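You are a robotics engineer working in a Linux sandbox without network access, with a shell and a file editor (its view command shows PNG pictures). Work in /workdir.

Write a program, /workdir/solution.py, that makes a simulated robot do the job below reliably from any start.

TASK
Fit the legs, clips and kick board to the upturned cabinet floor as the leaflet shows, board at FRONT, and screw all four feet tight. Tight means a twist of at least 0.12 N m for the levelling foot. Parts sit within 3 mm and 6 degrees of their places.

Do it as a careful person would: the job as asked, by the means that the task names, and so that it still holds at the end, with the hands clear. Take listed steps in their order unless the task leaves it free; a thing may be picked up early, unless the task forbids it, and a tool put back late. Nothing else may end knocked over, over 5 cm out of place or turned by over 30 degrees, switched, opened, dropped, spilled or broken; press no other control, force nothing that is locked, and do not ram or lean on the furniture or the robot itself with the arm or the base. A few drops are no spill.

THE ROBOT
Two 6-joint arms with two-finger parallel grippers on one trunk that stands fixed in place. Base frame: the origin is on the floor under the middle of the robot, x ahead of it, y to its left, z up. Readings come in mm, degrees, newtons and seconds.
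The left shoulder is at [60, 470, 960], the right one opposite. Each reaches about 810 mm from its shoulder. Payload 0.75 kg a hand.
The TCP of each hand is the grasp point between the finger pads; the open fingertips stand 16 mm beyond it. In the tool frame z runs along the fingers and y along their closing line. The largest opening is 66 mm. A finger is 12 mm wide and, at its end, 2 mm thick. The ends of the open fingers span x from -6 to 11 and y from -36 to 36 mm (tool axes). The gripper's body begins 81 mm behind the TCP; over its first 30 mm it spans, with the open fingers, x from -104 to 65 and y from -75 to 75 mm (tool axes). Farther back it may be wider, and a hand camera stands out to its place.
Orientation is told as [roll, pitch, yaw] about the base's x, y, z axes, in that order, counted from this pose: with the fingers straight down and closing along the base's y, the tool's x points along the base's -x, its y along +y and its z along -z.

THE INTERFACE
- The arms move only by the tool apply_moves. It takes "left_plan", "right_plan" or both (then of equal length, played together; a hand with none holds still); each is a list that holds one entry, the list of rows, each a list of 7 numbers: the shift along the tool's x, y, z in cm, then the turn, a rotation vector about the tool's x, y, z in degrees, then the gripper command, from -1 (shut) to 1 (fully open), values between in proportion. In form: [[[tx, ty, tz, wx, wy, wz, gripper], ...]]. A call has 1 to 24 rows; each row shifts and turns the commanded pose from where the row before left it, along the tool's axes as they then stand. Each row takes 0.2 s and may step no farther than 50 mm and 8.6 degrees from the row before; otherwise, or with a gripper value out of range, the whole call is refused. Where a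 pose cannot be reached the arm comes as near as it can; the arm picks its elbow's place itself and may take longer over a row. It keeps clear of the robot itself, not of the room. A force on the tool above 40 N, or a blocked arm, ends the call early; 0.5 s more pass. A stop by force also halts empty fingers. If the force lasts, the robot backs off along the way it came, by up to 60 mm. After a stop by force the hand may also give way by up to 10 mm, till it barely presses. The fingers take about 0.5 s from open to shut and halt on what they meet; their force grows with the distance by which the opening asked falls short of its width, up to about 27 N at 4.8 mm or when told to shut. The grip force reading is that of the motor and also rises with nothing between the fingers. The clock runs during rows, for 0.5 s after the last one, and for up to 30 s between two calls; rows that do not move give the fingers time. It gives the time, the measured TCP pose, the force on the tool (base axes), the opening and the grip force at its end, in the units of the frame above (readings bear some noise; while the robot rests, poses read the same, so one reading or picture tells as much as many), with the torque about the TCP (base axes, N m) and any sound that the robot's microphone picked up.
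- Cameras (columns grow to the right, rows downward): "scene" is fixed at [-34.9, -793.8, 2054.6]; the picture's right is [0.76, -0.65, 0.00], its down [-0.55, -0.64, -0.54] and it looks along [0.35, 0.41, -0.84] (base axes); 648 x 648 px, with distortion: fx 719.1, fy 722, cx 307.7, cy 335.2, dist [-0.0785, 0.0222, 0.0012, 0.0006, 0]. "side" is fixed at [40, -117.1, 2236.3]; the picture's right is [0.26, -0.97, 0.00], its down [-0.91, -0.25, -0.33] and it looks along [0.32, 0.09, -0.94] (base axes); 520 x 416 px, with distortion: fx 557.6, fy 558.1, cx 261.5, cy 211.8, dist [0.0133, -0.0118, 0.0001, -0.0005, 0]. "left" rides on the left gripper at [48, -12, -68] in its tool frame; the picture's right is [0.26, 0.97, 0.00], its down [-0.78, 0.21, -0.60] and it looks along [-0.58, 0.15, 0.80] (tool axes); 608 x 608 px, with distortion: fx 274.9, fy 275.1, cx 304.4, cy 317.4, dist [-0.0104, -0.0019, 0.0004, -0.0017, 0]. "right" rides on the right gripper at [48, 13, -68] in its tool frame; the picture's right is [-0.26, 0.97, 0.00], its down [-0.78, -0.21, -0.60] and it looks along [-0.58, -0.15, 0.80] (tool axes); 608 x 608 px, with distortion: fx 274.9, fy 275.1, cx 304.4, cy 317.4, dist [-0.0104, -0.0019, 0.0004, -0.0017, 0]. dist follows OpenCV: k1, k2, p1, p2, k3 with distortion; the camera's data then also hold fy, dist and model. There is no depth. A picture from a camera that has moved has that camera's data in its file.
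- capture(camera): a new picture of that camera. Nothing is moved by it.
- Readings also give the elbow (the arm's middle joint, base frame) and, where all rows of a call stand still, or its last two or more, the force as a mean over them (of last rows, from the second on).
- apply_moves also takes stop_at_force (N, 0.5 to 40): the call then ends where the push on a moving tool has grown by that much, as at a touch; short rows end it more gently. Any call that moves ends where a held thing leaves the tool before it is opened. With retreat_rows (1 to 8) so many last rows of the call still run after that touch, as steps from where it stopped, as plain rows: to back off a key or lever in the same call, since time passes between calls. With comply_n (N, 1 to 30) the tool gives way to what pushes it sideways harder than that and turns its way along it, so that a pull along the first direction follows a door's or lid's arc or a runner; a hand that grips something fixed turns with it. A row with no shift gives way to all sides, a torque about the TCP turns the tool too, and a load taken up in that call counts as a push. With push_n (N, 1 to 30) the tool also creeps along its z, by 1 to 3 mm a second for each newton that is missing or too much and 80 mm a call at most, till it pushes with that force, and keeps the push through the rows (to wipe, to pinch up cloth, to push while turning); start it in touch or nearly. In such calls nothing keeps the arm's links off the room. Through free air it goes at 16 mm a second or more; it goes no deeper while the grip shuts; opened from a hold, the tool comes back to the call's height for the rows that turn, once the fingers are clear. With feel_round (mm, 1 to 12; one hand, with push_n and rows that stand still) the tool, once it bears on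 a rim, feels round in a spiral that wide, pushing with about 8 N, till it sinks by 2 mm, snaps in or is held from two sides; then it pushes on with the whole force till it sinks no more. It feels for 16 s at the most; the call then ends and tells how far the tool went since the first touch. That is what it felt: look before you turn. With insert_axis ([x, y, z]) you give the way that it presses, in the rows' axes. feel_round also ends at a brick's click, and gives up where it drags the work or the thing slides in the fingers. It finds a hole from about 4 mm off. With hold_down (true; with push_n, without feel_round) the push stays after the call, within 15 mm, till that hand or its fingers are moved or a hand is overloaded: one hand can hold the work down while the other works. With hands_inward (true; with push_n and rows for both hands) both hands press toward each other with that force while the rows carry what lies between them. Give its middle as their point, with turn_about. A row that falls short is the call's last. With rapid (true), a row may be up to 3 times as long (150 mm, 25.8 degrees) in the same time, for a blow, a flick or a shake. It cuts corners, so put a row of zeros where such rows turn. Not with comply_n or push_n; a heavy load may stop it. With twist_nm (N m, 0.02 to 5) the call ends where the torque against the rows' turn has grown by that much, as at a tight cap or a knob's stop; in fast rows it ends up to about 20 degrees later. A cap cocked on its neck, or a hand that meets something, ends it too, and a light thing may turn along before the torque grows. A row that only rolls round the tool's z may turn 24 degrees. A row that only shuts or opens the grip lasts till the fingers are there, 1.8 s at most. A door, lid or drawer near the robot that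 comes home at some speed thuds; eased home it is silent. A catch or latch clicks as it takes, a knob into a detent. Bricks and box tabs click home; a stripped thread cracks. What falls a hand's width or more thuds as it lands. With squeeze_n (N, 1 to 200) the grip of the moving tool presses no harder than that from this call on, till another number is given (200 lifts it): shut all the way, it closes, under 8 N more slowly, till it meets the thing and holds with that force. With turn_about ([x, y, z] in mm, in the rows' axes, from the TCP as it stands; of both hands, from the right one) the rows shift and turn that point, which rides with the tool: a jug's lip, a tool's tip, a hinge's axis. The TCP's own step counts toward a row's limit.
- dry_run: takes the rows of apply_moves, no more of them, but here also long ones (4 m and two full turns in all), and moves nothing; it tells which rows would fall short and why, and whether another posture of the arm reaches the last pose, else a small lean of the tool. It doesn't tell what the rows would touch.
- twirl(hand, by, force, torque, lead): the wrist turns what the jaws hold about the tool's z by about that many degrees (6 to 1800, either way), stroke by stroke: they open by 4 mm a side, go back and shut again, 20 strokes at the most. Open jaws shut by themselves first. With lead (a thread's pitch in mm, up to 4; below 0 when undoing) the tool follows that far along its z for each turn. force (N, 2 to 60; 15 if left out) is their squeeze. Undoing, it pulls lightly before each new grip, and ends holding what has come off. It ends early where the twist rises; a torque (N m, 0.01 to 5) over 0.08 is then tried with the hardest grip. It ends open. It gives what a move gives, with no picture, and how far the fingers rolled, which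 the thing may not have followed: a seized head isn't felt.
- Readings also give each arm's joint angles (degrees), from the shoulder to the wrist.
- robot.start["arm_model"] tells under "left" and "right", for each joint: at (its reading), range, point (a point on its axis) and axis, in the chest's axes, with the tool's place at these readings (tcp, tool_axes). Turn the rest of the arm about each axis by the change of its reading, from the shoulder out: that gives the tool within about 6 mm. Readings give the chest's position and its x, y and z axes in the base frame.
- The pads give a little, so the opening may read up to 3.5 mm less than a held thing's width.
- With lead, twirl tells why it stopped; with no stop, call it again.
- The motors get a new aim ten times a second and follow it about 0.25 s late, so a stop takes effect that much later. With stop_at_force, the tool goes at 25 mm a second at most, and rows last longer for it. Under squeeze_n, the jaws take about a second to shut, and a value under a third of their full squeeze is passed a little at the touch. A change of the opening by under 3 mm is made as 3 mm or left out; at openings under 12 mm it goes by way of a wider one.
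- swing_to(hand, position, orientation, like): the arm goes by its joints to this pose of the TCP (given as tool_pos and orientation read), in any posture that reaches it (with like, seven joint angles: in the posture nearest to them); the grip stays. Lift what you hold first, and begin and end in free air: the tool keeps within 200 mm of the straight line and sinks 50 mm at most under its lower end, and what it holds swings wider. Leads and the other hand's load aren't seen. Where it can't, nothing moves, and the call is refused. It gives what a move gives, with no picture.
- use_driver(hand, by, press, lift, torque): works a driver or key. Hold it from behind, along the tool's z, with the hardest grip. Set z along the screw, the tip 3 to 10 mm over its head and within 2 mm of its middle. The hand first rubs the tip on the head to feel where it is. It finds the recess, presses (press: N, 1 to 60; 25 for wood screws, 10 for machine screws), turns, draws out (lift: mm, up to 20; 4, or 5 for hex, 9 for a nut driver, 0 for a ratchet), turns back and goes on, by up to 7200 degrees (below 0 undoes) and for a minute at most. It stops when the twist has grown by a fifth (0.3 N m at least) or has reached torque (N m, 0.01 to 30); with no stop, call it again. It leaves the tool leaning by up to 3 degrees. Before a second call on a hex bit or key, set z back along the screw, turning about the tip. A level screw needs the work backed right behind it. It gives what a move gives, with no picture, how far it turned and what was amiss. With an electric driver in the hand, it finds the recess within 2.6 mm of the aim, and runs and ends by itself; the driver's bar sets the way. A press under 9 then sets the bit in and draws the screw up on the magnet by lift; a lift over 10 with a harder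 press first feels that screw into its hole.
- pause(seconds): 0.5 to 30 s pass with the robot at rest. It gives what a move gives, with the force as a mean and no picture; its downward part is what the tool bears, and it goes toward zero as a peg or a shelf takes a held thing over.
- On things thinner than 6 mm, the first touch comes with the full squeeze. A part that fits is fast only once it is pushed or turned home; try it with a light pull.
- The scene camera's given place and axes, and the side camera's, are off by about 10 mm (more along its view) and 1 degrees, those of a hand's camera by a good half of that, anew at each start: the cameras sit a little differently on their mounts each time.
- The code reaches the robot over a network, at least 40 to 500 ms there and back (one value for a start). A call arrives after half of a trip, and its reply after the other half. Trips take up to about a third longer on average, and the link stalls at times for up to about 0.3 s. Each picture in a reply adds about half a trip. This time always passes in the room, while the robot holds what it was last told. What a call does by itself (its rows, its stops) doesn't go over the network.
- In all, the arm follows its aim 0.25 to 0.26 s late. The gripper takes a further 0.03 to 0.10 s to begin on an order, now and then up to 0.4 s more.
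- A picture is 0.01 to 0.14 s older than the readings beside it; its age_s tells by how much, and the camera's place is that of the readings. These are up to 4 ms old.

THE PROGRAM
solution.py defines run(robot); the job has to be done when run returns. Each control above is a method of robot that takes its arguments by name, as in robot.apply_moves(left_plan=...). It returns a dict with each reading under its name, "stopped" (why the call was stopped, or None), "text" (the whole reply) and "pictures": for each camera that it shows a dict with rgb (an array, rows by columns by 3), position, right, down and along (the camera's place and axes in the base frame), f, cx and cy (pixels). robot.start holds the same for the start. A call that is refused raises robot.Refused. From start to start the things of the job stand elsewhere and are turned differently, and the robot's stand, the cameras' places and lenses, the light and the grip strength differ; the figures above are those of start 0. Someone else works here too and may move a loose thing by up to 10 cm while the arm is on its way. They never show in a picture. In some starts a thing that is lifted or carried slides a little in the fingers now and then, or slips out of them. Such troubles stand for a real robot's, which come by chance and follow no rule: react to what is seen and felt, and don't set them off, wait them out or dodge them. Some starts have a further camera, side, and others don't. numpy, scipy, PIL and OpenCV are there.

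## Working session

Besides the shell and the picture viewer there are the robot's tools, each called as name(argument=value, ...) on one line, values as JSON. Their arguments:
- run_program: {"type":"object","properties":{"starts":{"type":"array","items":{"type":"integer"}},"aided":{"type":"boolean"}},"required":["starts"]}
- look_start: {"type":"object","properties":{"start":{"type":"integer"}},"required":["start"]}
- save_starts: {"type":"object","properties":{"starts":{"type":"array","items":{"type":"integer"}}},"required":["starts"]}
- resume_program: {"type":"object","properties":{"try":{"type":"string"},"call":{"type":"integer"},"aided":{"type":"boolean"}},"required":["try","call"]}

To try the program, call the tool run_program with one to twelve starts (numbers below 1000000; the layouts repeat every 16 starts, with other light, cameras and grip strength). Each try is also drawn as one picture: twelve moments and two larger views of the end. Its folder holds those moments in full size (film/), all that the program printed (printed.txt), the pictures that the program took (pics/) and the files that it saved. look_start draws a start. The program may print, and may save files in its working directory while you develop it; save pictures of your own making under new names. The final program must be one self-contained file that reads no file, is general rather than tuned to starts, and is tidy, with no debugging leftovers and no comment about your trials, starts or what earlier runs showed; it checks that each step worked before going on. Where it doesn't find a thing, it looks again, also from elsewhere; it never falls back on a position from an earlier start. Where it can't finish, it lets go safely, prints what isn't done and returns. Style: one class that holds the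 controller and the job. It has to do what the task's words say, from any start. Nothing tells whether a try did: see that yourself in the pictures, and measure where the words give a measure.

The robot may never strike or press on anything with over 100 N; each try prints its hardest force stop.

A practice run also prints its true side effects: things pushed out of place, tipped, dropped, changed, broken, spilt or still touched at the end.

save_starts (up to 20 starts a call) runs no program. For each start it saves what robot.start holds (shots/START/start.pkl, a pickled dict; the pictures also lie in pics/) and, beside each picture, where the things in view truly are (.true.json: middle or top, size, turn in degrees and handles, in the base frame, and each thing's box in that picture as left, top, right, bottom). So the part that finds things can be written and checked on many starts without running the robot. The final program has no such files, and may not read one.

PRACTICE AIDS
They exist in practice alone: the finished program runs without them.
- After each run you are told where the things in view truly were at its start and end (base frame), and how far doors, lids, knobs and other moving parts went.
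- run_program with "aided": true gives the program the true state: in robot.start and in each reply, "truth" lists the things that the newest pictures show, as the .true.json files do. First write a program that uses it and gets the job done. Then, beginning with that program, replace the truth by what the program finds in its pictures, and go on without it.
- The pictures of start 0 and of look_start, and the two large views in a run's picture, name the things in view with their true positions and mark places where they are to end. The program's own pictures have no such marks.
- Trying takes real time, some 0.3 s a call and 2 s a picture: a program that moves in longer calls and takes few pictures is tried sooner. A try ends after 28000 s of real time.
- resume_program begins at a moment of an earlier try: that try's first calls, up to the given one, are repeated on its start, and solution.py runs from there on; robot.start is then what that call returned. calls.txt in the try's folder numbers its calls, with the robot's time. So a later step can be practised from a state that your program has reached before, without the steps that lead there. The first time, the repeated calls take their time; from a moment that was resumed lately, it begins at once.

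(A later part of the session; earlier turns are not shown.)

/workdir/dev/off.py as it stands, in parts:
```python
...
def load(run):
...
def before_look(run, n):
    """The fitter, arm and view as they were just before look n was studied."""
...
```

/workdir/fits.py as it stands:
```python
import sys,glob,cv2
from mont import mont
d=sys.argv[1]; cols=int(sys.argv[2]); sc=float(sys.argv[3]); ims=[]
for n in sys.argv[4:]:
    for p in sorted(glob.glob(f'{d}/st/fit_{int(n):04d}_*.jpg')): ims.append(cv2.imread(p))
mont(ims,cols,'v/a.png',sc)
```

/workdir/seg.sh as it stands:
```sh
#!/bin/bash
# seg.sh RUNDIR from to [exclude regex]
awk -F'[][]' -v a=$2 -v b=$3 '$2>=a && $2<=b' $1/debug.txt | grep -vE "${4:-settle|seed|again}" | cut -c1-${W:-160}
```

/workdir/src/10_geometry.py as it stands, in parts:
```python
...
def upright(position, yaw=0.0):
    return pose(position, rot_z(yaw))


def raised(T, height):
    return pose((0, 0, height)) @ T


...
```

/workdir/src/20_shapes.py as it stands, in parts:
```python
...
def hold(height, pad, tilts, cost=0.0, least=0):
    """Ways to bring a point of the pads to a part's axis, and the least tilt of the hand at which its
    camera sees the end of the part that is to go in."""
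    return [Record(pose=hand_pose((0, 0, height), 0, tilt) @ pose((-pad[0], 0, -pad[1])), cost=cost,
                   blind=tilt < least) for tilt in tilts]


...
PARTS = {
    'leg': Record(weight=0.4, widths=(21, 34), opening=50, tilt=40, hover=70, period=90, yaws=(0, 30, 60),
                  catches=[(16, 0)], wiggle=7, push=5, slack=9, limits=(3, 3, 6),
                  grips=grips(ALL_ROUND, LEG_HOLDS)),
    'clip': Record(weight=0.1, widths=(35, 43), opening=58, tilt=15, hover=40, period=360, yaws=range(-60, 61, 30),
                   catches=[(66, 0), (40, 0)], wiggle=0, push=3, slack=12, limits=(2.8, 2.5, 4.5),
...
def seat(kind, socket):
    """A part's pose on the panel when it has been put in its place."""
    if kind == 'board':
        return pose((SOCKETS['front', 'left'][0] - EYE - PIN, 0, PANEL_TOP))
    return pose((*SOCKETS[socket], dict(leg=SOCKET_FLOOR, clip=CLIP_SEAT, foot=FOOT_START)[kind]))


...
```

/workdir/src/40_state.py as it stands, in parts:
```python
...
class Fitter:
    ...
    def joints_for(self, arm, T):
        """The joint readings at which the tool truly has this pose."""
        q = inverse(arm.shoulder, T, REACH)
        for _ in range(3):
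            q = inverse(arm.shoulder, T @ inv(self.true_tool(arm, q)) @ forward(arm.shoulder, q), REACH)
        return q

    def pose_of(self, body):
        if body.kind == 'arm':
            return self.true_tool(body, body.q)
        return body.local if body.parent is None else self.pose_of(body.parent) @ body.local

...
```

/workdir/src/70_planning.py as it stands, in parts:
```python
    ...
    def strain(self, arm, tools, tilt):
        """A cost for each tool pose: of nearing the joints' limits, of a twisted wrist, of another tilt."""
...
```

run_program(starts=[42,43,44,45,46,47,48,49,50,51,52,53], aided=true)

```text
start 42: the program ran to its end; ended at 1759 s after 721 calls; force stops 0; side effects: none; picture: runs/020_start42/film.png
truly, at the start (base frame, mm): cabinet floor panel middle [538.0, 47.0, 769.0], turned -87.0 degrees; cabinet leg middle [372.0, -175.0, 793.0], turned -85.0 degrees; cabinet leg middle [420.0, -250.0, 793.0], turned -95.0 degrees; cabinet leg middle [435.0, -176.0, 793.0], turned -89.0 degrees; cabinet leg middle [513.0, -153.0, 793.0], turned -84.0 degrees; kick board clip middle [388.0, 358.0, 757.0], turned -82.0 degrees; kick board clip middle [514.0, 345.0, 757.0], turned -77.0 degrees; oak kick board middle [497.0, 251.0, 804.0], turned -179.0 degrees; levelling foot middle [580.0, -149.0, 768.0], turned -86.0 degrees; levelling foot middle [584.0, -264.0, 768.0], turned -102.0 degrees; levelling foot middle [710.0, -157.0, 768.0], turned -83.0 degrees; levelling foot middle [663.0, -235.0, 768.0], turned -96.0 degrees; board rest middle [497.0, 257.0, 763.0], turned -179.0 degrees; bearing ring middle [430.0, 475.0, 754.0], turned -90.0 degrees; cartridge nut middle [520.0, 475.0, 759.0],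 turned -90.0 degrees; bearing ring middle [430.0, 560.0, 754.0], turned -90.0 degrees
truly, at the end (base frame, mm): cabinet floor panel middle [539.0, 47.0, 769.0], turned -87.0 degrees; cabinet leg middle [621.0, 157.0, 815.0], turned 3.0 degrees; cabinet leg middle [633.0, -52.0, 815.0], turned -87.0 degrees; cabinet leg middle [475.0, 148.0, 815.0], turned 3.0 degrees; cabinet leg middle [488.0, -61.0, 815.0], turned -87.0 degrees; kick board clip middle [463.0, 147.0, 799.0], turned -86.0 degrees; kick board clip middle [477.0, -62.0, 799.0], turned -86.0 degrees; oak kick board middle [435.0, 40.0, 814.0], turned -86.0 degrees; levelling foot middle [475.0, 148.0, 850.0], turned -86.0 degrees; levelling foot middle [621.0, 157.0, 850.0], turned -125.0 degrees; levelling foot middle [488.0, -61.0, 850.0], turned -91.0 degrees; levelling foot middle [633.0, -52.0, 850.0], turned -103.0 degrees; bearing ring middle [430.0, 475.0, 754.0], turned -90.0 degrees; bearing ring middle [430.0, 560.0, 754.0], turned -90.0 degrees; cartridge nut middle [520.0, 475.0, 759.0], turned -90.0 degrees; faucet cartridge middle [518.0, 560.0, 782.0], turned -90.0 degrees
All parts are in place and all feet are tight.
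calls 721 time 1758.5 undone [] failures 2

start 43: the program ran to its end; ended at 1694 s after 707 calls; force stops 0; side effects: none; picture: runs/020_start43/film.png
truly, at the start (base frame, mm): cabinet floor panel middle [520.0, -9.0, 769.0], turned -87.0 degrees; cabinet leg middle [407.0, -224.0, 793.0], turned -86.0 degrees; cabinet leg middle [417.0, -328.0, 793.0], turned -92.0 degrees; cabinet leg middle [479.0, -208.0, 793.0], turned -94.0 degrees; cabinet leg middle [508.0, -304.0, 793.0], turned -107.0 degrees; kick board clip middle [419.0, 286.0, 757.0], turned -97.0 degrees; kick board clip middle [560.0, 321.0, 757.0], turned -59.0 degrees; oak kick board middle [565.0, 208.0, 804.0], turned -174.0 degrees; levelling foot middle [574.0, -209.0, 768.0], turned -88.0 degrees; levelling foot middle [578.0, -320.0, 768.0], turned -89.0 degrees; levelling foot middle [695.0, -209.0, 768.0], turned -83.0 degrees; levelling foot middle [722.0, -295.0, 768.0], turned -61.0 degrees; board rest middle [565.0, 214.0, 763.0], turned -174.0 degrees; bearing ring middle [430.0, 425.0, 754.0], turned -90.0 degrees; cartridge nut middle [520.0, 425.0, 759.0], turned -90.0 degrees
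truly, at the end (base frame, mm): cabinet floor panel middle [520.0, -9.0, 769.0], turned -87.0 degrees; cabinet leg middle [602.0, 101.0, 815.0], turned 3.0 degrees; cabinet leg middle [456.0, 93.0, 815.0], turned -87.0 degrees; cabinet leg middle [614.0, -108.0, 815.0], turned -87.0 degrees; cabinet leg middle [469.0, -117.0, 815.0], turned -86.0 degrees; kick board clip middle [445.0, 92.0, 799.0], turned -87.0 degrees; kick board clip middle [457.0, -118.0, 799.0], turned -86.0 degrees; oak kick board middle [415.0, -15.0, 814.0], turned -87.0 degrees; levelling foot middle [614.0, -108.0, 850.0], turned -85.0 degrees; levelling foot middle [602.0, 101.0, 850.0], turned -116.0 degrees; levelling foot middle [469.0, -117.0, 850.0], turned -90.0 degrees; levelling foot middle [456.0, 93.0, 850.0], turned -38.0 degrees; bearing ring middle [430.0, 425.0, 754.0], turned -90.0 degrees; bearing ring middle [430.0, 510.0, 754.0], turned -90.0 degrees; faucet cartridge middle [518.0, 510.0, 782.0], turned -90.0 degrees; cartridge nut middle [520.0, 425.0, 759.0], turned -90.0 degrees
All parts are in place and all feet are tight.
calls 707 time 1694.1 undone [] failures 1

start 44: the program ran to its end; ended at 1697 s after 722 calls; force stops 1, the hardest at 40 N; side effects: none; picture: runs/020_start44/film.png
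truly, at the start (base frame, mm): cabinet floor panel middle [537.0, -12.0, 769.0], turned -96.0 degrees; cabinet leg middle [393.0, -227.0, 793.0], turned -88.0 degrees; cabinet leg middle [410.0, -300.0, 793.0], turned -107.0 degrees; cabinet leg middle [507.0, -220.0, 793.0], turned -93.0 degrees; cabinet leg middle [488.0, -299.0, 793.0], turned -106.0 degrees; kick board clip middle [444.0, 298.0, 757.0], turned -76.0 degrees; kick board clip middle [629.0, 334.0, 757.0], turned -118.0 degrees; oak kick board middle [528.0, 196.0, 804.0], turned 177.0 degrees; levelling foot middle [597.0, -223.0, 768.0], turned -89.0 degrees; levelling foot middle [593.0, -322.0, 768.0], turned -92.0 degrees; levelling foot middle [671.0, -217.0, 768.0], turned -85.0 degrees; levelling foot middle [668.0, -313.0, 768.0], turned -111.0 degrees; board rest middle [528.0, 203.0, 763.0], turned 177.0 degrees; bearing ring middle [430.0, 425.0, 754.0], turned -90.0 degrees; cartridge nut middle [520.0, 425.0, 759.0], turned -90.0 degrees
truly, at the end (base frame, mm): cabinet floor panel middle [535.0, -13.0, 769.0], turned -97.0 degrees; cabinet leg middle [465.0, -110.0, 815.0], turned -97.0 degrees; cabinet leg middle [635.0, 81.0, 815.0], turned -98.0 degrees; cabinet leg middle [490.0, 98.0, 815.0], turned -97.0 degrees; cabinet leg middle [610.0, -128.0, 815.0], turned -97.0 degrees; kick board clip middle [478.0, 100.0, 799.0], turned -95.0 degrees; kick board clip middle [454.0, -109.0, 799.0], turned -96.0 degrees; oak kick board middle [432.0, -2.0, 814.0], turned -96.0 degrees; levelling foot middle [635.0, 81.0, 850.0], turned -114.0 degrees; levelling foot middle [490.0, 98.0, 850.0], turned -106.0 degrees; levelling foot middle [465.0, -110.0, 850.0], turned -93.0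 degrees; levelling foot middle [610.0, -128.0, 850.0], turned -89.0 degrees; bearing ring middle [430.0, 425.0, 754.0], turned -90.0 degrees; bearing ring middle [430.0, 510.0, 754.0], turned -90.0 degrees; faucet cartridge middle [518.0, 510.0, 782.0], turned -90.0 degrees; cartridge nut middle [520.0, 425.0, 759.0], turned -90.0 degrees
All parts are in place and all feet are tight.
calls 722 time 1696.7 undone [] failures 2

start 45: the program ran to its end; ended at 1730 s after 670 calls; force stops 0; side effects: none; picture: runs/020_start45/film.png
truly, at the start (base frame, mm): cabinet floor panel middle [514.0, -11.0, 769.0], turned -93.0 degrees; cabinet leg middle [414.0, -215.0, 793.0], turned -61.0 degrees; cabinet leg middle [415.0, -318.0, 793.0], turned -85.0 degrees; cabinet leg middle [511.0, -211.0, 793.0], turned -85.0 degrees; cabinet leg middle [499.0, -329.0, 793.0], turned -85.0 degrees; kick board clip middle [449.0, 323.0, 757.0], turned -68.0 degrees; kick board clip middle [605.0, 306.0, 757.0], turned -107.0 degrees; oak kick board middle [571.0, 218.0, 804.0], turned -178.0 degrees; levelling foot middle [582.0, -219.0, 768.0], turned -92.0 degrees; levelling foot middle [587.0, -295.0, 768.0], turned -99.0 degrees; levelling foot middle [669.0, -221.0, 768.0], turned -89.0 degrees; levelling foot middle [744.0, -282.0, 768.0], turned -70.0 degrees; board rest middle [571.0, 224.0, 763.0], turned -178.0 degrees; bearing ring middle [430.0, 425.0, 754.0], turned -90.0 degrees; cartridge nut middle [520.0, 425.0, 759.0], turned -90.0 degrees
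truly, at the end (base frame, mm): cabinet floor panel middle [513.0, -12.0, 769.0], turned -93.0 degrees; cabinet leg middle [606.0, 89.0, 815.0], turned -3.0 degrees; cabinet leg middle [460.0, 96.0, 815.0], turned -94.0 degrees; cabinet leg middle [595.0, -121.0, 815.0], turned -94.0 degrees; cabinet leg middle [449.0, -114.0, 815.0], turned -3.0 degrees; kick board clip middle [448.0, 96.0, 799.0], turned -91.0 degrees; kick board clip middle [437.0, -114.0, 799.0], turned -91.0 degrees; oak kick board middle [407.0, -7.0, 814.0], turned -93.0 degrees; levelling foot middle [595.0, -121.0, 850.0], turned -84.0 degrees; levelling foot middle [606.0, 89.0, 850.0], turned -91.0 degrees; levelling foot middle [460.0, 96.0, 850.0], turned -91.0 degrees; levelling foot middle [449.0, -114.0, 850.0], turned -71.0 degrees; bearing ring middle [430.0, 425.0, 754.0], turned -90.0 degrees; bearing ring middle [430.0, 510.0, 754.0], turned -90.0 degrees; faucet cartridge middle [518.0, 510.0, 782.0], turned -90.0 degrees; cartridge nut middle [520.0, 425.0, 759.0], turned -90.0 degrees
All parts are in place and all feet are tight.
calls 670 time 1729.4 undone [] failures 0

start 46: the program ran to its end; ended at 2321 s after 952 calls; force stops 4, the hardest at 40 N; side effects: none; picture: runs/020_start46/film.png
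truly, at the start (base frame, mm): cabinet floor panel middle [591.0, -64.0, 769.0], turned -86.0 degrees; cabinet leg middle [445.0, -265.0, 793.0], turned -84.0 degrees; cabinet leg middle [426.0, -331.0, 793.0], turned -99.0 degrees; cabinet leg middle [550.0, -268.0, 793.0], turned -89.0 degrees; cabinet leg middle [503.0, -340.0, 793.0], turned -108.0 degrees; kick board clip middle [488.0, 273.0, 757.0], turned -78.0 degrees; kick board clip middle [590.0, 287.0, 757.0], turned -87.0 degrees; oak kick board middle [572.0, 153.0, 804.0], turned 167.0 degrees; levelling foot middle [639.0, -276.0, 768.0], turned -99.0 degrees; levelling foot middle [637.0, -375.0, 768.0], turned -90.0 degrees; levelling foot middle [734.0, -265.0, 768.0], turned -80.0 degrees; levelling foot middle [726.0, -347.0, 768.0], turned -73.0 degrees; board rest middle [574.0, 159.0, 763.0], turned 167.0 degrees; bearing ring middle [480.0, 375.0, 754.0], turned -90.0 degrees; cartridge nut middle [570.0, 375.0, 759.0], turned -90.0 degrees
truly, at the end (base frame, mm): cabinet floor panel middle [591.0, -65.0, 769.0], turned -86.0 degrees; cabinet leg middle [686.0, -163.0, 815.0], turned -85.0 degrees; cabinet leg middle [671.0, 47.0, 815.0], turned -86.0 degrees; cabinet leg middle [541.0, -173.0, 815.0], turned -86.0 degrees; cabinet leg middle [525.0, 36.0, 815.0], turned -87.0 degrees; kick board clip middle [514.0, 35.0, 799.0], turned -86.0 degrees; kick board clip middle [530.0, -174.0, 799.0], turned -86.0 degrees; oak kick board middle [487.0, -73.0, 814.0], turned -86.0 degrees; levelling foot middle [686.0, -163.0, 850.0], turned -113.0 degrees; levelling foot middle [671.0, 47.0, 850.0], turned -54.0 degrees; levelling foot middle [541.0, -173.0, 850.0], turned -86.0 degrees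; levelling foot middle [525.0, 36.0, 850.0], turned -50.0 degrees; bearing ring middle [480.0, 460.0, 754.0], turned -90.0 degrees; bearing ring middle [480.0, 375.0, 754.0], turned -90.0 degrees; faucet cartridge middle [568.0, 460.0, 782.0], turned -90.0 degrees; cartridge nut middle [570.0, 375.0, 759.0], turned -90.0 degrees
All parts are in place and all feet are tight.
calls 952 time 2321.4 undone [] failures 3

start 47: the program ran to its end; ended at 1848 s after 799 calls; force stops 1, the hardest at 40 N; side effects: none; picture: runs/020_start47/film.png
truly, at the start (base frame, mm): cabinet floor panel middle [494.0, -3.0, 769.0], turned -84.0 degrees; cabinet leg middle [377.0, -204.0, 793.0], turned -96.0 degrees; cabinet leg middle [420.0, -282.0, 793.0], turned -125.0 degrees; cabinet leg middle [506.0, -210.0, 793.0], turned -85.0 degrees; cabinet leg middle [501.0, -299.0, 793.0], turned -110.0 degrees; kick board clip middle [427.0, 314.0, 757.0], turned -96.0 degrees; kick board clip middle [554.0, 322.0, 757.0], turned -108.0 degrees; oak kick board middle [502.0, 205.0, 804.0], turned 175.0 degrees; levelling foot middle [591.0, -228.0, 768.0], turned -82.0 degrees; levelling foot middle [586.0, -303.0, 768.0], turned -91.0 degrees; levelling foot middle [674.0, -229.0, 768.0], turned -89.0 degrees; levelling foot middle [754.0, -303.0, 768.0], turned -81.0 degrees; board rest middle [503.0, 212.0, 763.0], turned 175.0 degrees; bearing ring middle [430.0, 425.0, 754.0], turned -90.0 degrees; cartridge nut middle [520.0, 425.0, 759.0], turned -90.0 degrees
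truly, at the end (base frame, mm): cabinet floor panel middle [494.0, -4.0, 769.0], turned -84.0 degrees; cabinet leg middle [571.0, 110.0, 815.0], turned 6.0 degrees; cabinet leg middle [592.0, -99.0, 815.0], turned -84.0 degrees; cabinet leg middle [447.0, -114.0, 815.0], turned -84.0 degrees; cabinet leg middle [426.0, 95.0, 815.0], turned -84.0 degrees; kick board clip middle [414.0, 93.0, 799.0], turned -83.0 degrees; kick board clip middle [436.0, -115.0, 799.0], turned -85.0 degrees; oak kick board middle [392.0, -14.0, 814.0], turned -84.0 degrees; levelling foot middle [592.0, -99.0, 850.0], turned -74.0 degrees; levelling foot middle [571.0, 110.0, 850.0], turned -32.0 degrees; levelling foot middle [426.0, 95.0, 850.0], turned -64.0 degrees; levelling foot middle [448.0, -114.0, 850.0], turned -74.0 degrees; bearing ring middle [430.0, 425.0, 754.0], turned -90.0 degrees; bearing ring middle [430.0, 510.0, 754.0], turned -90.0 degrees; faucet cartridge middle [518.0, 510.0, 782.0], turned -90.0 degrees; cartridge nut middle [520.0, 425.0, 759.0], turned -90.0 degrees
All parts are in place and all feet are tight.
calls 799 time 1847.5 undone [] failures 2

start 48: the program ran to its end; ended at 1905 s after 760 calls; force stops 0; side effects: none; picture: runs/020_start48/film.png
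truly, at the start (base frame, mm): cabinet floor panel middle [559.0, -23.0, 769.0], turned -92.0 degrees; cabinet leg middle [375.0, -182.0, 793.0], turned -89.0 degrees; cabinet leg middle [414.0, -253.0, 793.0], turned -71.0 degrees; cabinet leg middle [507.0, -218.0, 793.0], turned -86.0 degrees; cabinet leg middle [500.0, -291.0, 793.0], turned -103.0 degrees; kick board clip middle [498.0, 341.0, 757.0], turned -118.0 degrees; kick board clip middle [616.0, 315.0, 757.0], turned -62.0 degrees; oak kick board middle [499.0, 194.0, 804.0], turned 165.0 degrees; levelling foot middle [588.0, -225.0, 768.0], turned -110.0 degrees; levelling foot middle [593.0, -304.0, 768.0], turned -95.0 degrees; levelling foot middle [694.0, -227.0, 768.0], turned -84.0 degrees; levelling foot middle [702.0, -318.0, 768.0], turned -82.0 degrees; board rest middle [500.0, 201.0, 763.0], turned 165.0 degrees
truly, at the end (base frame, mm): cabinet floor panel middle [557.0, -25.0, 769.0], turned -92.0 degrees; cabinet leg middle [649.0, 77.0, 815.0], turned -2.0 degrees; cabinet leg middle [641.0, -133.0, 815.0], turned -93.0 degrees; cabinet leg middle [495.0, -128.0, 815.0], turned -91.0 degrees; cabinet leg middle [503.0, 82.0, 815.0], turned -93.0 degrees; kick board clip middle [484.0, -128.0, 799.0], turned -90.0 degrees; kick board clip middle [492.0, 82.0, 799.0], turned -91.0 degrees; oak kick board middle [453.0, -22.0, 814.0], turned -92.0 degrees; levelling foot middle [503.0, 82.0, 850.0], turned -112.0 degrees; levelling foot middle [649.0, 77.0, 850.0], turned -125.0 degrees; levelling foot middle [495.0, -128.0, 850.0], turned -97.0 degrees; levelling foot middle [641.0, -133.0, 850.0], turned -74.0 degrees; bearing ring middle [430.0, 425.0, 754.0], turned -90.0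 degrees; bearing ring middle [430.0, 510.0, 754.0], turned -90.0 degrees; faucet cartridge middle [518.0, 510.0, 782.0], turned -90.0 degrees; cartridge nut middle [520.0, 425.0, 759.0], turned -90.0 degrees
All parts are in place and all feet are tight.
calls 760 time 1905.0 undone [] failures 2

start 49: the program ran to its end; ended at 254 s after 97 calls; force stops 0; side effects: none; picture: runs/020_start49/film.png
truly, at the start (base frame, mm): cabinet floor panel middle [577.0, 83.0, 769.0], turned -91.0 degrees; cabinet leg middle [384.0, -78.0, 793.0], turned -64.0 degrees; cabinet leg middle [376.0, -183.0, 793.0], turned -107.0 degrees; cabinet leg middle [491.0, -125.0, 793.0], turned -78.0 degrees; cabinet leg middle [478.0, -217.0, 793.0], turned -98.0 degrees; kick board clip middle [427.0, 428.0, 757.0], turned -63.0 degrees; kick board clip middle [619.0, 372.0, 757.0], turned -78.0 degrees; oak kick board middle [520.0, 282.0, 804.0], turned -179.0 degrees; levelling foot middle [590.0, -122.0, 768.0], turned -86.0 degrees; levelling foot middle [575.0, -215.0, 768.0], turned -91.0 degrees; levelling foot middle [674.0, -110.0, 768.0], turned -85.0 degrees; levelling foot middle [685.0, -197.0, 768.0], turned -91.0 degrees; board rest middle [520.0, 289.0, 763.0], turned -179.0 degrees; bearing ring middle [430.0, 525.0, 754.0], turned -90.0 degrees
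truly, at the end (base frame, mm): cabinet floor panel middle [577.0, 83.0, 769.0], turned -91.0 degrees; cabinet leg middle [666.0, 187.0, 815.0], turned 0.0 degrees; cabinet leg middle [376.0, -183.0, 793.0], turned -107.0 degrees; cabinet leg middle [491.0, -125.0, 793.0], turned -78.0 degrees; cabinet leg middle [478.0, -217.0, 793.0], turned -98.0 degrees; kick board clip middle [427.0, 428.0, 757.0], turned -63.0 degrees; kick board clip middle [619.0, 372.0, 757.0], turned -78.0 degrees; oak kick board middle [520.0, 282.0, 804.0], turned -179.0 degrees; levelling foot middle [590.0, -122.0, 768.0], turned -86.0 degrees; levelling foot middle [575.0, -215.0, 768.0], turned -91.0 degrees; levelling foot middle [674.0, -110.0, 768.0], turned -85.0 degrees; levelling foot middle [685.0, -197.0, 768.0], turned -91.0 degrees; bearing ring middle [430.0, 525.0, 754.0], turned -90.0 degrees; bearing ring middle [430.0, 610.0, 754.0], turned -90.0 degrees; cartridge nut middle [520.0, 525.0, 759.0], turned -90.0 degrees; faucet cartridge middle [518.0, 610.0, 782.0], turned -90.0 degrees
Gave up: no leg can be brought to its place.
Not done: rear right leg, front left leg, front right leg, front right clip, front left clip, front board, rear left foot, rear right foot, front left foot, front right foot.
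calls 97 time 253.5 undone ['rear right leg', 'front left leg', 'front right leg', 'front right clip', 'front left clip', 'front board', 'rear left foot', 'rear right foot', 'front left foot', 'front right foot'] failures 6

start 50: the program ran to its end; ended at 1737 s after 720 calls; force stops 0; side effects: none; picture: runs/020_start50/film.png
truly, at the start (base frame, mm): cabinet floor panel middle [537.0, -7.0, 769.0], turned -95.0 degrees; cabinet leg middle [406.0, -221.0, 793.0], turned -78.0 degrees; cabinet leg middle [425.0, -313.0, 793.0], turned -106.0 degrees; cabinet leg middle [488.0, -209.0, 793.0], turned -80.0 degrees; cabinet leg middle [497.0, -289.0, 793.0], turned -104.0 degrees; kick board clip middle [484.0, 350.0, 757.0], turned -115.0 degrees; kick board clip middle [585.0, 307.0, 757.0], turned -94.0 degrees; oak kick board middle [526.0, 220.0, 804.0], turned 180.0 degrees; levelling foot middle [566.0, -222.0, 768.0], turned -87.0 degrees; levelling foot middle [586.0, -298.0, 768.0], turned -99.0 degrees; levelling foot middle [642.0, -216.0, 768.0], turned -65.0 degrees; levelling foot middle [671.0, -297.0, 768.0], turned -85.0 degrees; board rest middle [526.0, 226.0, 763.0], turned 180.0 degrees; bearing ring middle [430.0, 425.0, 754.0], turned -90.0 degrees; cartridge nut middle [520.0, 425.0, 759.0], turned -90.0 degrees
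truly, at the end (base frame, mm): cabinet floor panel middle [536.0, -8.0, 769.0], turned -95.0 degrees; cabinet leg middle [633.0, 89.0, 815.0], turned -5.0 degrees; cabinet leg middle [614.0, -120.0, 815.0], turned -95.0 degrees; cabinet leg middle [468.0, -107.0, 815.0], turned -5.0 degrees; cabinet leg middle [487.0, 102.0, 815.0], turned -95.0 degrees; kick board clip middle [457.0, -106.0, 799.0], turned -93.0 degrees; kick board clip middle [476.0, 103.0, 799.0], turned -93.0 degrees; oak kick board middle [432.0, 1.0, 814.0], turned -95.0 degrees; levelling foot middle [487.0, 102.0, 850.0], turned -91.0 degrees; levelling foot middle [614.0, -120.0, 850.0], turned -96.0 degrees; levelling foot middle [516.0, -168.0, 778.0], turned 154.0 degrees; levelling foot middle [633.0, 89.0, 850.0], turned -101.0 degrees; bearing ring middle [430.0, 425.0, 754.0], turned -90.0 degrees; bearing ring middle [430.0, 510.0, 754.0], turned -90.0 degrees; faucet cartridge middle [518.0, 510.0, 782.0], turned -90.0 degrees; cartridge nut middle [520.0, 425.0, 759.0], turned -90.0 degrees
Gave up: no foot can be brought to its place.
Not done: front right foot.
calls 720 time 1736.9 undone ['front right foot'] failures 7

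start 51: the program ran to its end; ended at 2081 s after 772 calls; force stops 0; side effects: none; picture: runs/020_start51/film.png
truly, at the start (base frame, mm): cabinet floor panel middle [567.0, 49.0, 769.0], turned -88.0 degrees; cabinet leg middle [386.0, -143.0, 793.0], turned -56.0 degrees; cabinet leg middle [381.0, -237.0, 793.0], turned -82.0 degrees; cabinet leg middle [465.0, -161.0, 793.0], turned -108.0 degrees; cabinet leg middle [476.0, -265.0, 793.0], turned -87.0 degrees; kick board clip middle [472.0, 397.0, 757.0], turned -65.0 degrees; kick board clip middle [602.0, 375.0, 757.0], turned -91.0 degrees; oak kick board middle [494.0, 253.0, 804.0], turned -173.0 degrees; levelling foot middle [560.0, -162.0, 768.0], turned -75.0 degrees; levelling foot middle [566.0, -266.0, 768.0], turned -81.0 degrees; levelling foot middle [656.0, -176.0, 768.0], turned -92.0 degrees; levelling foot middle [700.0, -262.0, 768.0], turned -77.0 degrees; board rest middle [493.0, 260.0, 763.0], turned -173.0 degrees
truly, at the end (base frame, mm): cabinet floor panel middle [565.0, 49.0, 769.0], turned -89.0 degrees; cabinet leg middle [650.0, 156.0, 815.0], turned 1.0 degrees; cabinet leg middle [655.0, -54.0, 815.0], turned 1.0 degrees; cabinet leg middle [504.0, 152.0, 815.0], turned 1.0 degrees; cabinet leg middle [509.0, -57.0, 815.0], turned -89.0 degrees; kick board clip middle [492.0, 152.0, 799.0], turned -88.0 degrees; kick board clip middle [498.0, -58.0, 799.0], turned -89.0 degrees; oak kick board middle [462.0, 46.0, 814.0], turned -88.0 degrees; levelling foot middle [655.0, -54.0, 850.0], turned -95.0 degrees; levelling foot middle [650.0, 156.0, 850.0], turned -60.0 degrees; levelling foot middle [504.0, 152.0, 850.0], turned -83.0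 degrees; levelling foot middle [509.0, -57.0, 850.0], turned -65.0 degrees; bearing ring middle [430.0, 475.0, 754.0], turned -90.0 degrees; bearing ring middle [430.0, 560.0, 754.0], turned -90.0 degrees; cartridge nut middle [520.0, 475.0, 759.0], turned -90.0 degrees; faucet cartridge middle [518.0, 560.0, 782.0], turned -90.0 degrees
All parts are in place and all feet are tight.
calls 772 time 2080.7 undone [] failures 1

start 52: the program ran to its end; ended at 2014 s after 817 calls; force stops 0; side effects: none; picture: runs/020_start52/film.png
truly, at the start (base frame, mm): cabinet floor panel middle [524.0, -3.0, 769.0], turned -89.0 degrees; cabinet leg middle [420.0, -215.0, 793.0], turned -92.0 degrees; cabinet leg middle [416.0, -301.0, 793.0], turned -87.0 degrees; cabinet leg middle [511.0, -216.0, 793.0], turned -95.0 degrees; cabinet leg middle [505.0, -294.0, 793.0], turned -88.0 degrees; kick board clip middle [409.0, 321.0, 757.0], turned -89.0 degrees; kick board clip middle [612.0, 326.0, 757.0], turned -95.0 degrees; oak kick board middle [529.0, 199.0, 804.0], turned 179.0 degrees; levelling foot middle [581.0, -219.0, 768.0], turned -82.0 degrees; levelling foot middle [580.0, -309.0, 768.0], turned -82.0 degrees; levelling foot middle [747.0, -203.0, 768.0], turned -81.0 degrees; levelling foot middle [690.0, -294.0, 768.0], turned -113.0 degrees; board rest middle [530.0, 205.0, 763.0], turned 179.0 degrees; bearing ring middle [430.0, 425.0, 754.0], turned -90.0 degrees
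truly, at the end (base frame, mm): cabinet floor panel middle [523.0, -3.0, 769.0], turned -89.0 degrees; cabinet leg middle [609.0, 104.0, 815.0], turned 2.0 degrees; cabinet leg middle [613.0, -106.0, 815.0], turned -89.0 degrees; cabinet leg middle [467.0, -109.0, 815.0], turned -89.0 degrees; cabinet leg middle [463.0, 101.0, 815.0], turned -89.0 degrees; kick board clip middle [455.0, -109.0, 799.0], turned -88.0 degrees; kick board clip middle [451.0, 100.0, 799.0], turned -89.0 degrees; oak kick board middle [419.0, -4.0, 814.0], turned -89.0 degrees; levelling foot middle [609.0, 104.0, 850.0], turned -110.0 degrees; levelling foot middle [463.0, 101.0, 850.0], turned -105.0 degrees; levelling foot middle [467.0, -109.0, 850.0], turned -99.0 degrees; levelling foot middle [613.0, -106.0, 850.0], turned -101.0 degrees; bearing ring middle [430.0, 425.0, 754.0], turned -90.0 degrees; bearing ring middle [430.0, 510.0, 754.0], turned -90.0 degrees; faucet cartridge middle [518.0, 510.0, 782.0], turned -90.0 degrees; cartridge nut middle [520.0, 425.0, 759.0], turned -90.0 degrees
All parts are in place and all feet are tight.
calls 817 time 2013.7 undone [] failures 1

start 53: the program ran to its end; ended at 1712 s after 666 calls; force stops 0; side effects: none; picture: runs/020_start53/film.png
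truly, at the start (base frame, mm): cabinet floor panel middle [540.0, 33.0, 769.0], turned -85.0 degrees; cabinet leg middle [384.0, -166.0, 793.0], turned -113.0 degrees; cabinet leg middle [396.0, -256.0, 793.0], turned -75.0 degrees; cabinet leg middle [467.0, -170.0, 793.0], turned -87.0 degrees; cabinet leg middle [469.0, -263.0, 793.0], turned -98.0 degrees; kick board clip middle [471.0, 380.0, 757.0], turned -117.0 degrees; kick board clip middle [613.0, 385.0, 757.0], turned -114.0 degrees; oak kick board middle [557.0, 268.0, 804.0], turned -179.0 degrees; levelling foot middle [597.0, -181.0, 768.0], turned -87.0 degrees; levelling foot middle [542.0, -254.0, 768.0], turned -88.0 degrees; levelling foot middle [674.0, -170.0, 768.0], turned -105.0 degrees; levelling foot middle [617.0, -253.0, 768.0], turned -99.0 degrees; board rest middle [557.0, 275.0, 763.0], turned -179.0 degrees; bearing ring middle [430.0, 475.0, 754.0], turned -90.0 degrees
truly, at the end (base frame, mm): cabinet floor panel middle [539.0, 34.0, 769.0], turned -85.0 degrees; cabinet leg middle [618.0, 146.0, 815.0], turned -85.0 degrees; cabinet leg middle [636.0, -64.0, 815.0], turned -86.0 degrees; cabinet leg middle [473.0, 134.0, 815.0], turned 5.0 degrees; cabinet leg middle [490.0, -75.0, 815.0], turned -85.0 degrees; kick board clip middle [461.0, 133.0, 799.0], turned -86.0 degrees; kick board clip middle [479.0, -76.0, 799.0], turned -86.0 degrees; oak kick board middle [435.0, 26.0, 814.0], turned -85.0 degrees; levelling foot middle [473.0, 134.0, 850.0], turned -82.0 degrees; levelling foot middle [618.0, 146.0, 850.0], turned -112.0 degrees; levelling foot middle [490.0, -75.0, 850.0], turned -110.0 degrees; levelling foot middle [636.0, -64.0, 850.0], turned -115.0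 degrees; bearing ring middle [430.0, 475.0, 754.0], turned -90.0 degrees; bearing ring middle [430.0, 560.0, 754.0], turned -90.0 degrees; cartridge nut middle [520.0, 475.0, 759.0], turned -90.0 degrees; faucet cartridge middle [518.0, 560.0, 782.0], turned -90.0 degrees
All parts are in place and all feet are tight.
calls 666 time 1711.5 undone [] failures 0
```

```bash
cd /workdir; for d in runs/020_start*; do echo "== $d"; grep -E 'SETBACK|Traceback|like inf|!!' $d/debug.txt | grep -v 'torque grew' | cut -c1-170; done
```

```text
== runs/020_start42
[197] SETBACK the front left clip does not sit right
[248] SETBACK the front board does not sit right
== runs/020_start43
[273] SETBACK the front board does not sit right
== runs/020_start44
[221] !! stopped: stopped in row 15 (left hand): the force on the tool passed its limit at 40 N (the readings are from after the stop); the commanded pose is now the meas
[407] SETBACK a foot is not where it was
[525] SETBACK a foot is not where it was
== runs/020_start45
== runs/020_start46
[364] !! stopped: stopped in row 5 (left hand): the force on the tool passed its limit at 40 N (the readings are from after the stop); the commanded pose is now the measu
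[366] !! stopped: stopped in row 3 (left hand): the force on the tool passed its limit at 40 N (the readings are from after the stop); the commanded pose is now the measu
[376] !! stopped: stopped in row 12 (left hand): the force on the tool passed its limit at 40 N (the readings are from after the stop); the commanded pose is now the meas
[378] !! stopped: stopped in row 4 (left hand): the force on the tool passed its limit at 40 N (the readings are from after the stop); the commanded pose is now the measu
[880] SETBACK the front board does not sit right
[901] SETBACK the front board does not sit right
[924] SETBACK the front board does not sit right
== runs/020_start47
[143] SETBACK a leg does not go in
[325] !! stopped: stopped in row 24 (left hand): the force on the tool passed its limit at 40 N (the readings are from after the stop); the commanded pose is now the meas
[370] SETBACK the front board does not sit right
== runs/020_start48
[276] SETBACK the front board does not sit right
[299] SETBACK the front board does not sit right
== runs/020_start49
[68] SETBACK the fingers did not close on a leg
[83] SETBACK the fingers did not close on a leg
[88] SETBACK no leg can be brought to its place
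[90] SETBACK no leg can be brought to its place
[92] SETBACK no leg can be brought to its place
[94] SETBACK no leg can be brought to its place
== runs/020_start50
[316] SETBACK the front board does not sit right
[704] !! stopped: stopped in row 15 (right hand): the held thing left the tool; the commanded pose is now the measured one
[705] SETBACK a foot slipped out of the fingers
[709] SETBACK no foot can be brought to its place
[711] SETBACK no foot can be brought to its place
[713] SETBACK no foot can be brought to its place
[715] SETBACK no foot can be brought to its place
[717] SETBACK no foot can be brought to its place
== runs/020_start51
[262] SETBACK the front board does not sit right
== runs/020_start52
[584] SETBACK a foot is not where it was
== runs/020_start53
```

```bash
cd /workdir; W=190 ./seg.sh runs/020_start49 53 90 'seed|again'; python3 fits.py runs/020_start49 3 0.6 $(grep ' look ' runs/020_start49/debug.txt | awk '$3>53 && $3<88 {print $3}')
```

```text
[53]    pressed [ 0.96 -0.57  0.4 ] [-6.2, 2.5, 13.4]
[57]   look 57 left 0.7s pa0:0.92/116 le1:0.91/70 bo4:1.00/44
[57]    offset rear left leg [0.15 0.84 0.36 0.67 0.05 0.09] 0.91 70
[57] CHECKPOINT rear_left_leg call 57 time 115.5
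[57] plan rear right leg [ 501.36 -121.25  749.99] right 19.39 tilt 60.0 z 82.46 None
[60]   look 60 right 1.5s le7:0.94/100 le8:0.74/53 fo9:0.74/74 fo10:0.97/98 fo11:0.86/83 fo12:0.96/45
[60]    approach [ 0.44 -0.08  0.    0.01 -0.01  0.05] 35.51
[60]    settle [  4.91 -10.36   1.84] [0. 0. 0. 0. 0. 0.]
[61]    settle [ 0.62 -0.02  0.31] [0. 0. 0. 0. 0. 0.]
[65]   look 65 right 1.0s pa0:0.89/35 le7:0.85/91 le8:0.77/104 fo9:0.74/85 fo10:0.82/96 fo11:0.80/80
[65]    settle [2.6  2.21 0.82] [0. 0. 0. 0. 0. 0.]
[66]    settle [ 2.03 -0.02  0.49] [0. 0. 0. 0. 0. 0.]
[67]    settle [ 0.86 -0.54  0.3 ] [ 0.74  0.69  0.01  0.02 -0.21  0.13]
[68]    width 19.1 21.2
[68] SETBACK the fingers did not close on a leg
[70] search ['leg']
[72]   look 72 right 12.3s pa0:0.82/540 le6:1.00/49 le7:1.00/89 fo8:0.64/83 fo9:0.74/102 fo10:0.78/98 fo11:0.68/78 le12:1.00/65
[72] plan rear right leg [ 488.28 -214.85  750.  ] right 22.86 tilt 60.0 z 82.46 None
[74]   look 74 right 3.3s pa0:0.99/215 le1:1.00/64 bo4:0.85/227 re5:0.53/64 le6:1.00/87 le7:0.78/54 fo8:0.94/16 le12:1.00/85
[74]    approach [-0.98 -0.02  0.    0.01 -0.   -0.13] 40.0
[74]    settle [ 8.97 -5.47  0.99] [0. 0. 0. 0. 0. 0.]
[75]    settle [ 0.63 -1.28  0.51] [0. 0. 0. 0. 0. 0.]
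[79]   look 79 right 2.3s pa0:0.99/153 le1:0.99/73 bo4:0.66/157 re5:0.76/29 le6:0.88/89 le7:0.86/101 fo8:0.78/40 le12:0.95/74
[79]    settle [1.97 4.25 0.52] [0. 0. 0. 0. 0. 0.]
[80]    settle [ 2.44 -0.91  0.43] [0. 0. 0. 0. 0. 0.]
[81]    settle [ 1.16 -1.1   0.29] [ 0.89  0.84  0.45  0.16 -0.11 -0.09]
[82]    settle [ 0.77 -1.23  0.33] [ 0.78  1.41  1.    0.28 -0.19 -0.1 ]
[83]    width 18.9 20.8
[83] SETBACK the fingers did not close on a leg
[85] search ['leg']
[88]   look 88 right 4.8s pa0:0.92/192 le6:1.00/31 fo7:0.57/44 fo8:0.79/86 fo9:0.55/107 fo10:0.67/79 le11:1.00/87 le12:1.00/59
[88] SETBACK no leg can be brought to its place
[90] SETBACK no leg can be brought to its place
```

View /workdir/v/a.png

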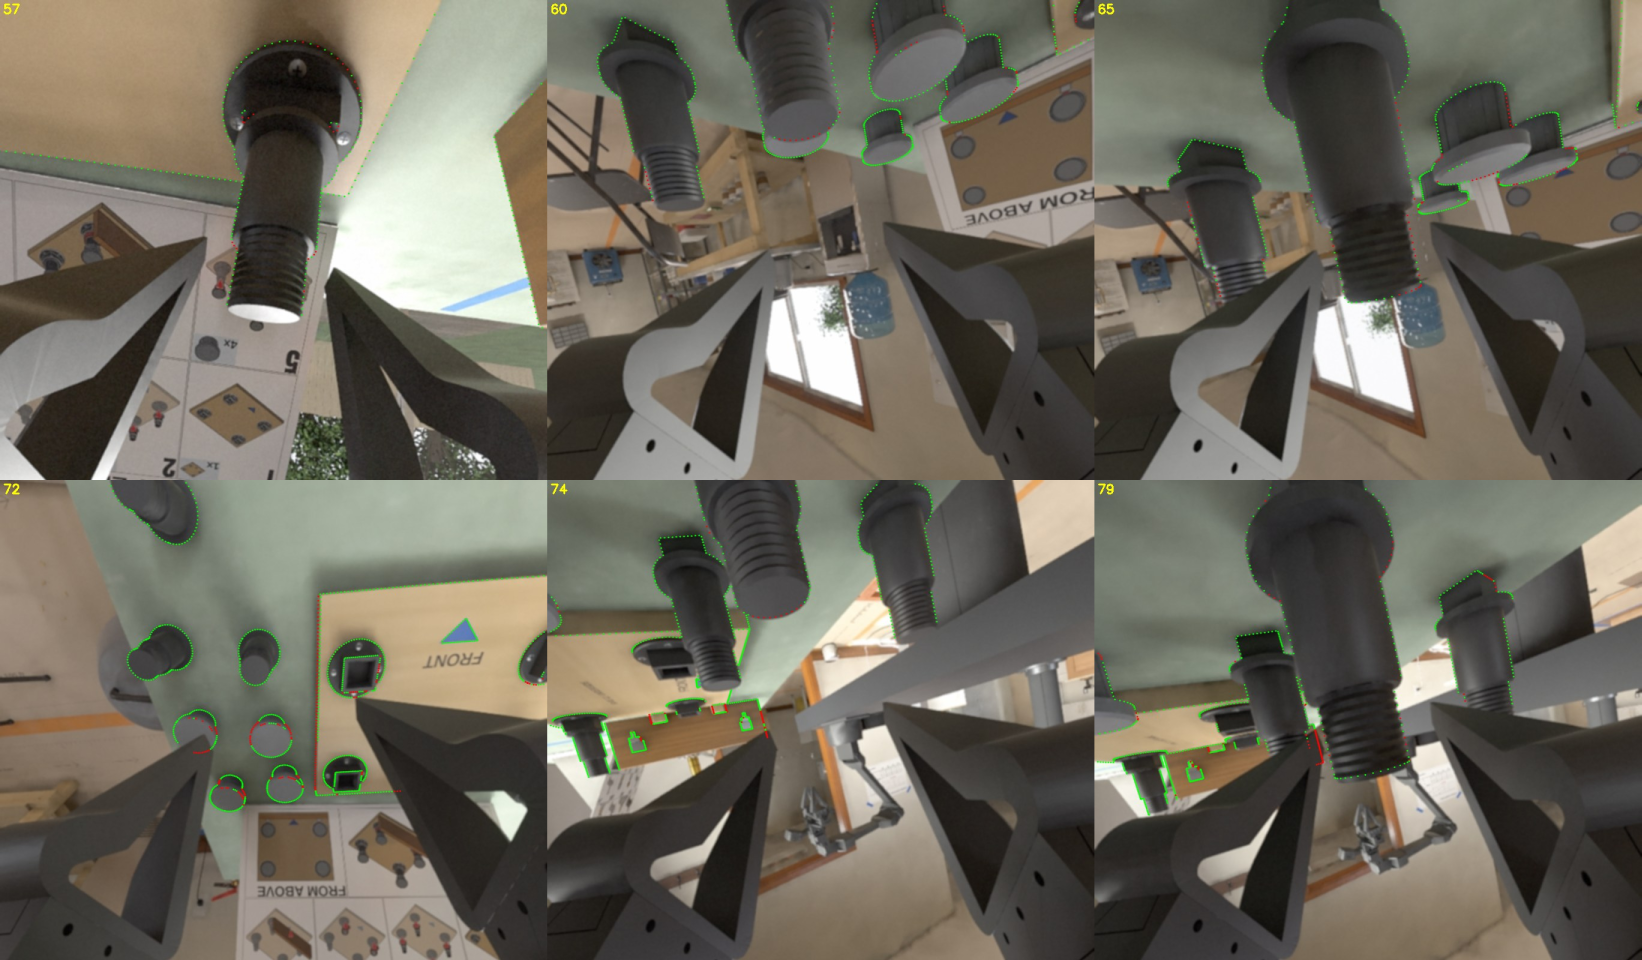

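```bash
cd /workdir; cat > dev/u2.py <<'EOF'
exec(open('/workdir/dev/off.py').read())
for n in (57,88):
    f,arm,view=before_look('runs/020_start49',n); arm=f.arms[1]
    print(n,'errors',arm.errors[:18]); P=f.pose_of(f.panel); print(P[:3,3])
    for kind,place in (('leg',seat('leg',('rear','right'))),('foot',raised(seat('foot',('rear','right')),-9.5))):
        T=P@place; bearing=np.degrees(np.arctan2(*(T[:3,3]-arm.shoulder)[1::-1]))
        for h,pad in (((47,(3,0)),(76,(4,6))) if kind=='leg' else ((31,(3.5,5)),(32,(4.5,11)))):
            for tilt in (50,55,60,65,70,75):
                tool=upright(T[:3,3],bearing)@hold(h,pad,[tilt])[0].pose
                print(kind,h,tilt,f.joints_for(arm,tool),f.strain(arm,tool[None],PARTS[kind].tilt))
EOF
python3 dev/u2.py; python3 - <<'EOF'
import pickle
d=pickle.load(open('/workdir/shots/1/start.pkl','rb')); print(d['arm_model']['right']['range'])
EOF
```

```text
57 errors [ 2.9   2.27  5.91 -0.52 -0.41 -2.62  1.82  1.35  1.76  0.74  0.47  1.84  2.79 -2.51 -6.56 -0.31  0.65  0.41]
[587.95  87.14 749.98]
leg 47 50 [37.1  74.67 24.15 -2.82 29.18 -1.12] [inf]
leg 47 55 [37.12 75.95 24.15 -3.11 22.8  -0.82] [inf]
leg 47 60 [37.12 72.12 34.75 -4.26 10.99  0.36] [inf]
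leg 47 65 [ 37.13  70.75  40.58 -41.64   2.24  37.77] [inf]
leg 47 70 [  37.13   70.46   44.35 -173.03    4.39  169.18] [inf]
leg 47 75 [  37.13   71.09   46.39 -178.73   12.07  174.89] [inf]
leg 76 50 [37.11 71.53 24.15 -2.75 32.33 -1.21] [inf]
leg 76 55 [37.12 69.26 31.32 -3.14 22.34 -0.79] [inf]
leg 76 60 [37.12 66.13 40.48 -4.23 11.24  0.33] [6.6]
leg 76 65 [ 37.13  64.89  46.1  -31.8    2.22  27.93] [12.34]
leg 76 70 [  37.13   64.6    49.97 -172.4     4.14  168.55] [inf]
leg 76 75 [  37.14   65.13   52.34 -178.7    12.04  174.87] [inf]
foot 31 50 [37.1  70.17 24.15 -2.72 33.69 -1.25] [inf]
foot 31 55 [37.11 68.31 30.41 -3.05 24.19 -0.89] [14.13]
foot 31 60 [37.12 64.9  40.11 -3.97 12.84  0.07] [8.31]
foot 31 65 [ 37.12  63.47  46.05 -11.36   3.34   7.48] [13.07]
foot 31 70 [  37.13   63.07   50.08 -166.87    2.72  163.01] [inf]
foot 31 75 [  37.13   63.49   52.65 -178.31   10.72  174.47] [inf]
foot 32 50 [37.1  69.62 24.15 -2.71 34.23 -1.25] [inf]
foot 32 55 [37.11 65.49 35.1  -3.14 22.34 -0.79] [8.18]
foot 32 60 [37.12 62.66 43.69 -4.19 11.52  0.29] [7.1]
foot 32 65 [ 37.13  61.45  49.28 -25.43   2.33  21.56] [13.98]
foot 32 70 [  37.13   61.15   53.24 -171.88    3.95  168.03] [inf]
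foot 32 75 [  37.13   61.63   55.79 -178.68   12.    174.84] [inf]
88 errors [  6.54   0.81   5.79  -0.94   0.35  -1.14   2.28   0.56   1.65   0.42   0.09   0.44   6.31   0.83 -17.3   -0.15  -0.07   0.37]
[586.98  86.1  749.97]
leg 47 50 [37.43 74.03 24.15 -2.91 31.12 -1.33] [inf]
leg 47 55 [37.45 75.19 24.15 -3.11 24.94 -1.12] [inf]
leg 47 60 [37.46 76.46 24.15 -3.44 18.65 -0.78] [inf]
leg 47 65 [37.47 73.93 32.05 -4.81  8.28  0.6 ] [inf]
leg 47 70 [ 37.48  72.98  36.92 -59.33   0.92  55.14] [inf]
leg 47 75 [  37.47   72.99   39.95 -179.1     7.61  174.9 ] [inf]
leg 76 50 [37.44 70.93 24.15 -2.87 34.23 -1.37] [inf]
leg 76 55 [37.46 72.07 24.15 -3.05 28.06 -1.19] [inf]
leg 76 60 [37.47 69.69 31.55 -3.5  18.02 -0.73] [inf]
leg 76 65 [37.47 67.39 39.03 -4.95  7.84  0.74] [10.92]
leg 76 70 [  37.47   66.56   43.75  159.02    0.61 -163.23] [inf]
leg 76 75 [  37.48   66.67   46.68 -179.23    8.01  175.04] [inf]
foot 31 50 [37.43 69.59 24.15 -2.85 35.57 -1.4 ] [inf]
foot 31 55 [37.45 70.71 24.15 -3.01 29.42 -1.23] [inf]
foot 31 60 [37.46 68.54 31.06 -3.4  19.67 -0.83] [15.33]
foot 31 65 [37.46 66.03 38.9  -4.57  9.32  0.35] [11.89]
foot 31 70 [ 37.46  65.04  43.88   9.97   0.58 -14.17] [inf]
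foot 31 75 [  37.47   65.05   46.99 -178.66    6.71  174.46] [inf]
foot 32 50 [37.43 69.05 24.15 -2.86 36.11 -1.4 ] [inf]
foot 32 55 [37.46 70.19 24.15 -3.02 29.94 -1.23] [inf]
foot 32 60 [37.46 65.69 35.87 -3.52 17.71 -0.7 ] [9.31]
foot 32 65 [37.47 63.68 42.81 -4.98  7.77  0.77] [10.62]
foot 32 70 [  37.47   62.9    47.47  146.25    0.38 -150.46] [inf]
foot 32 75 [  37.47   63.02   50.48 -179.27    8.16  175.08] [inf]
[[-175.0, 175.0], [-104.0, 70.0], [0.0, 0.0], [2.0, 178.0], [-175.0, 175.0], [-105.0, 126.0], [-175.0, 175.0]]
```

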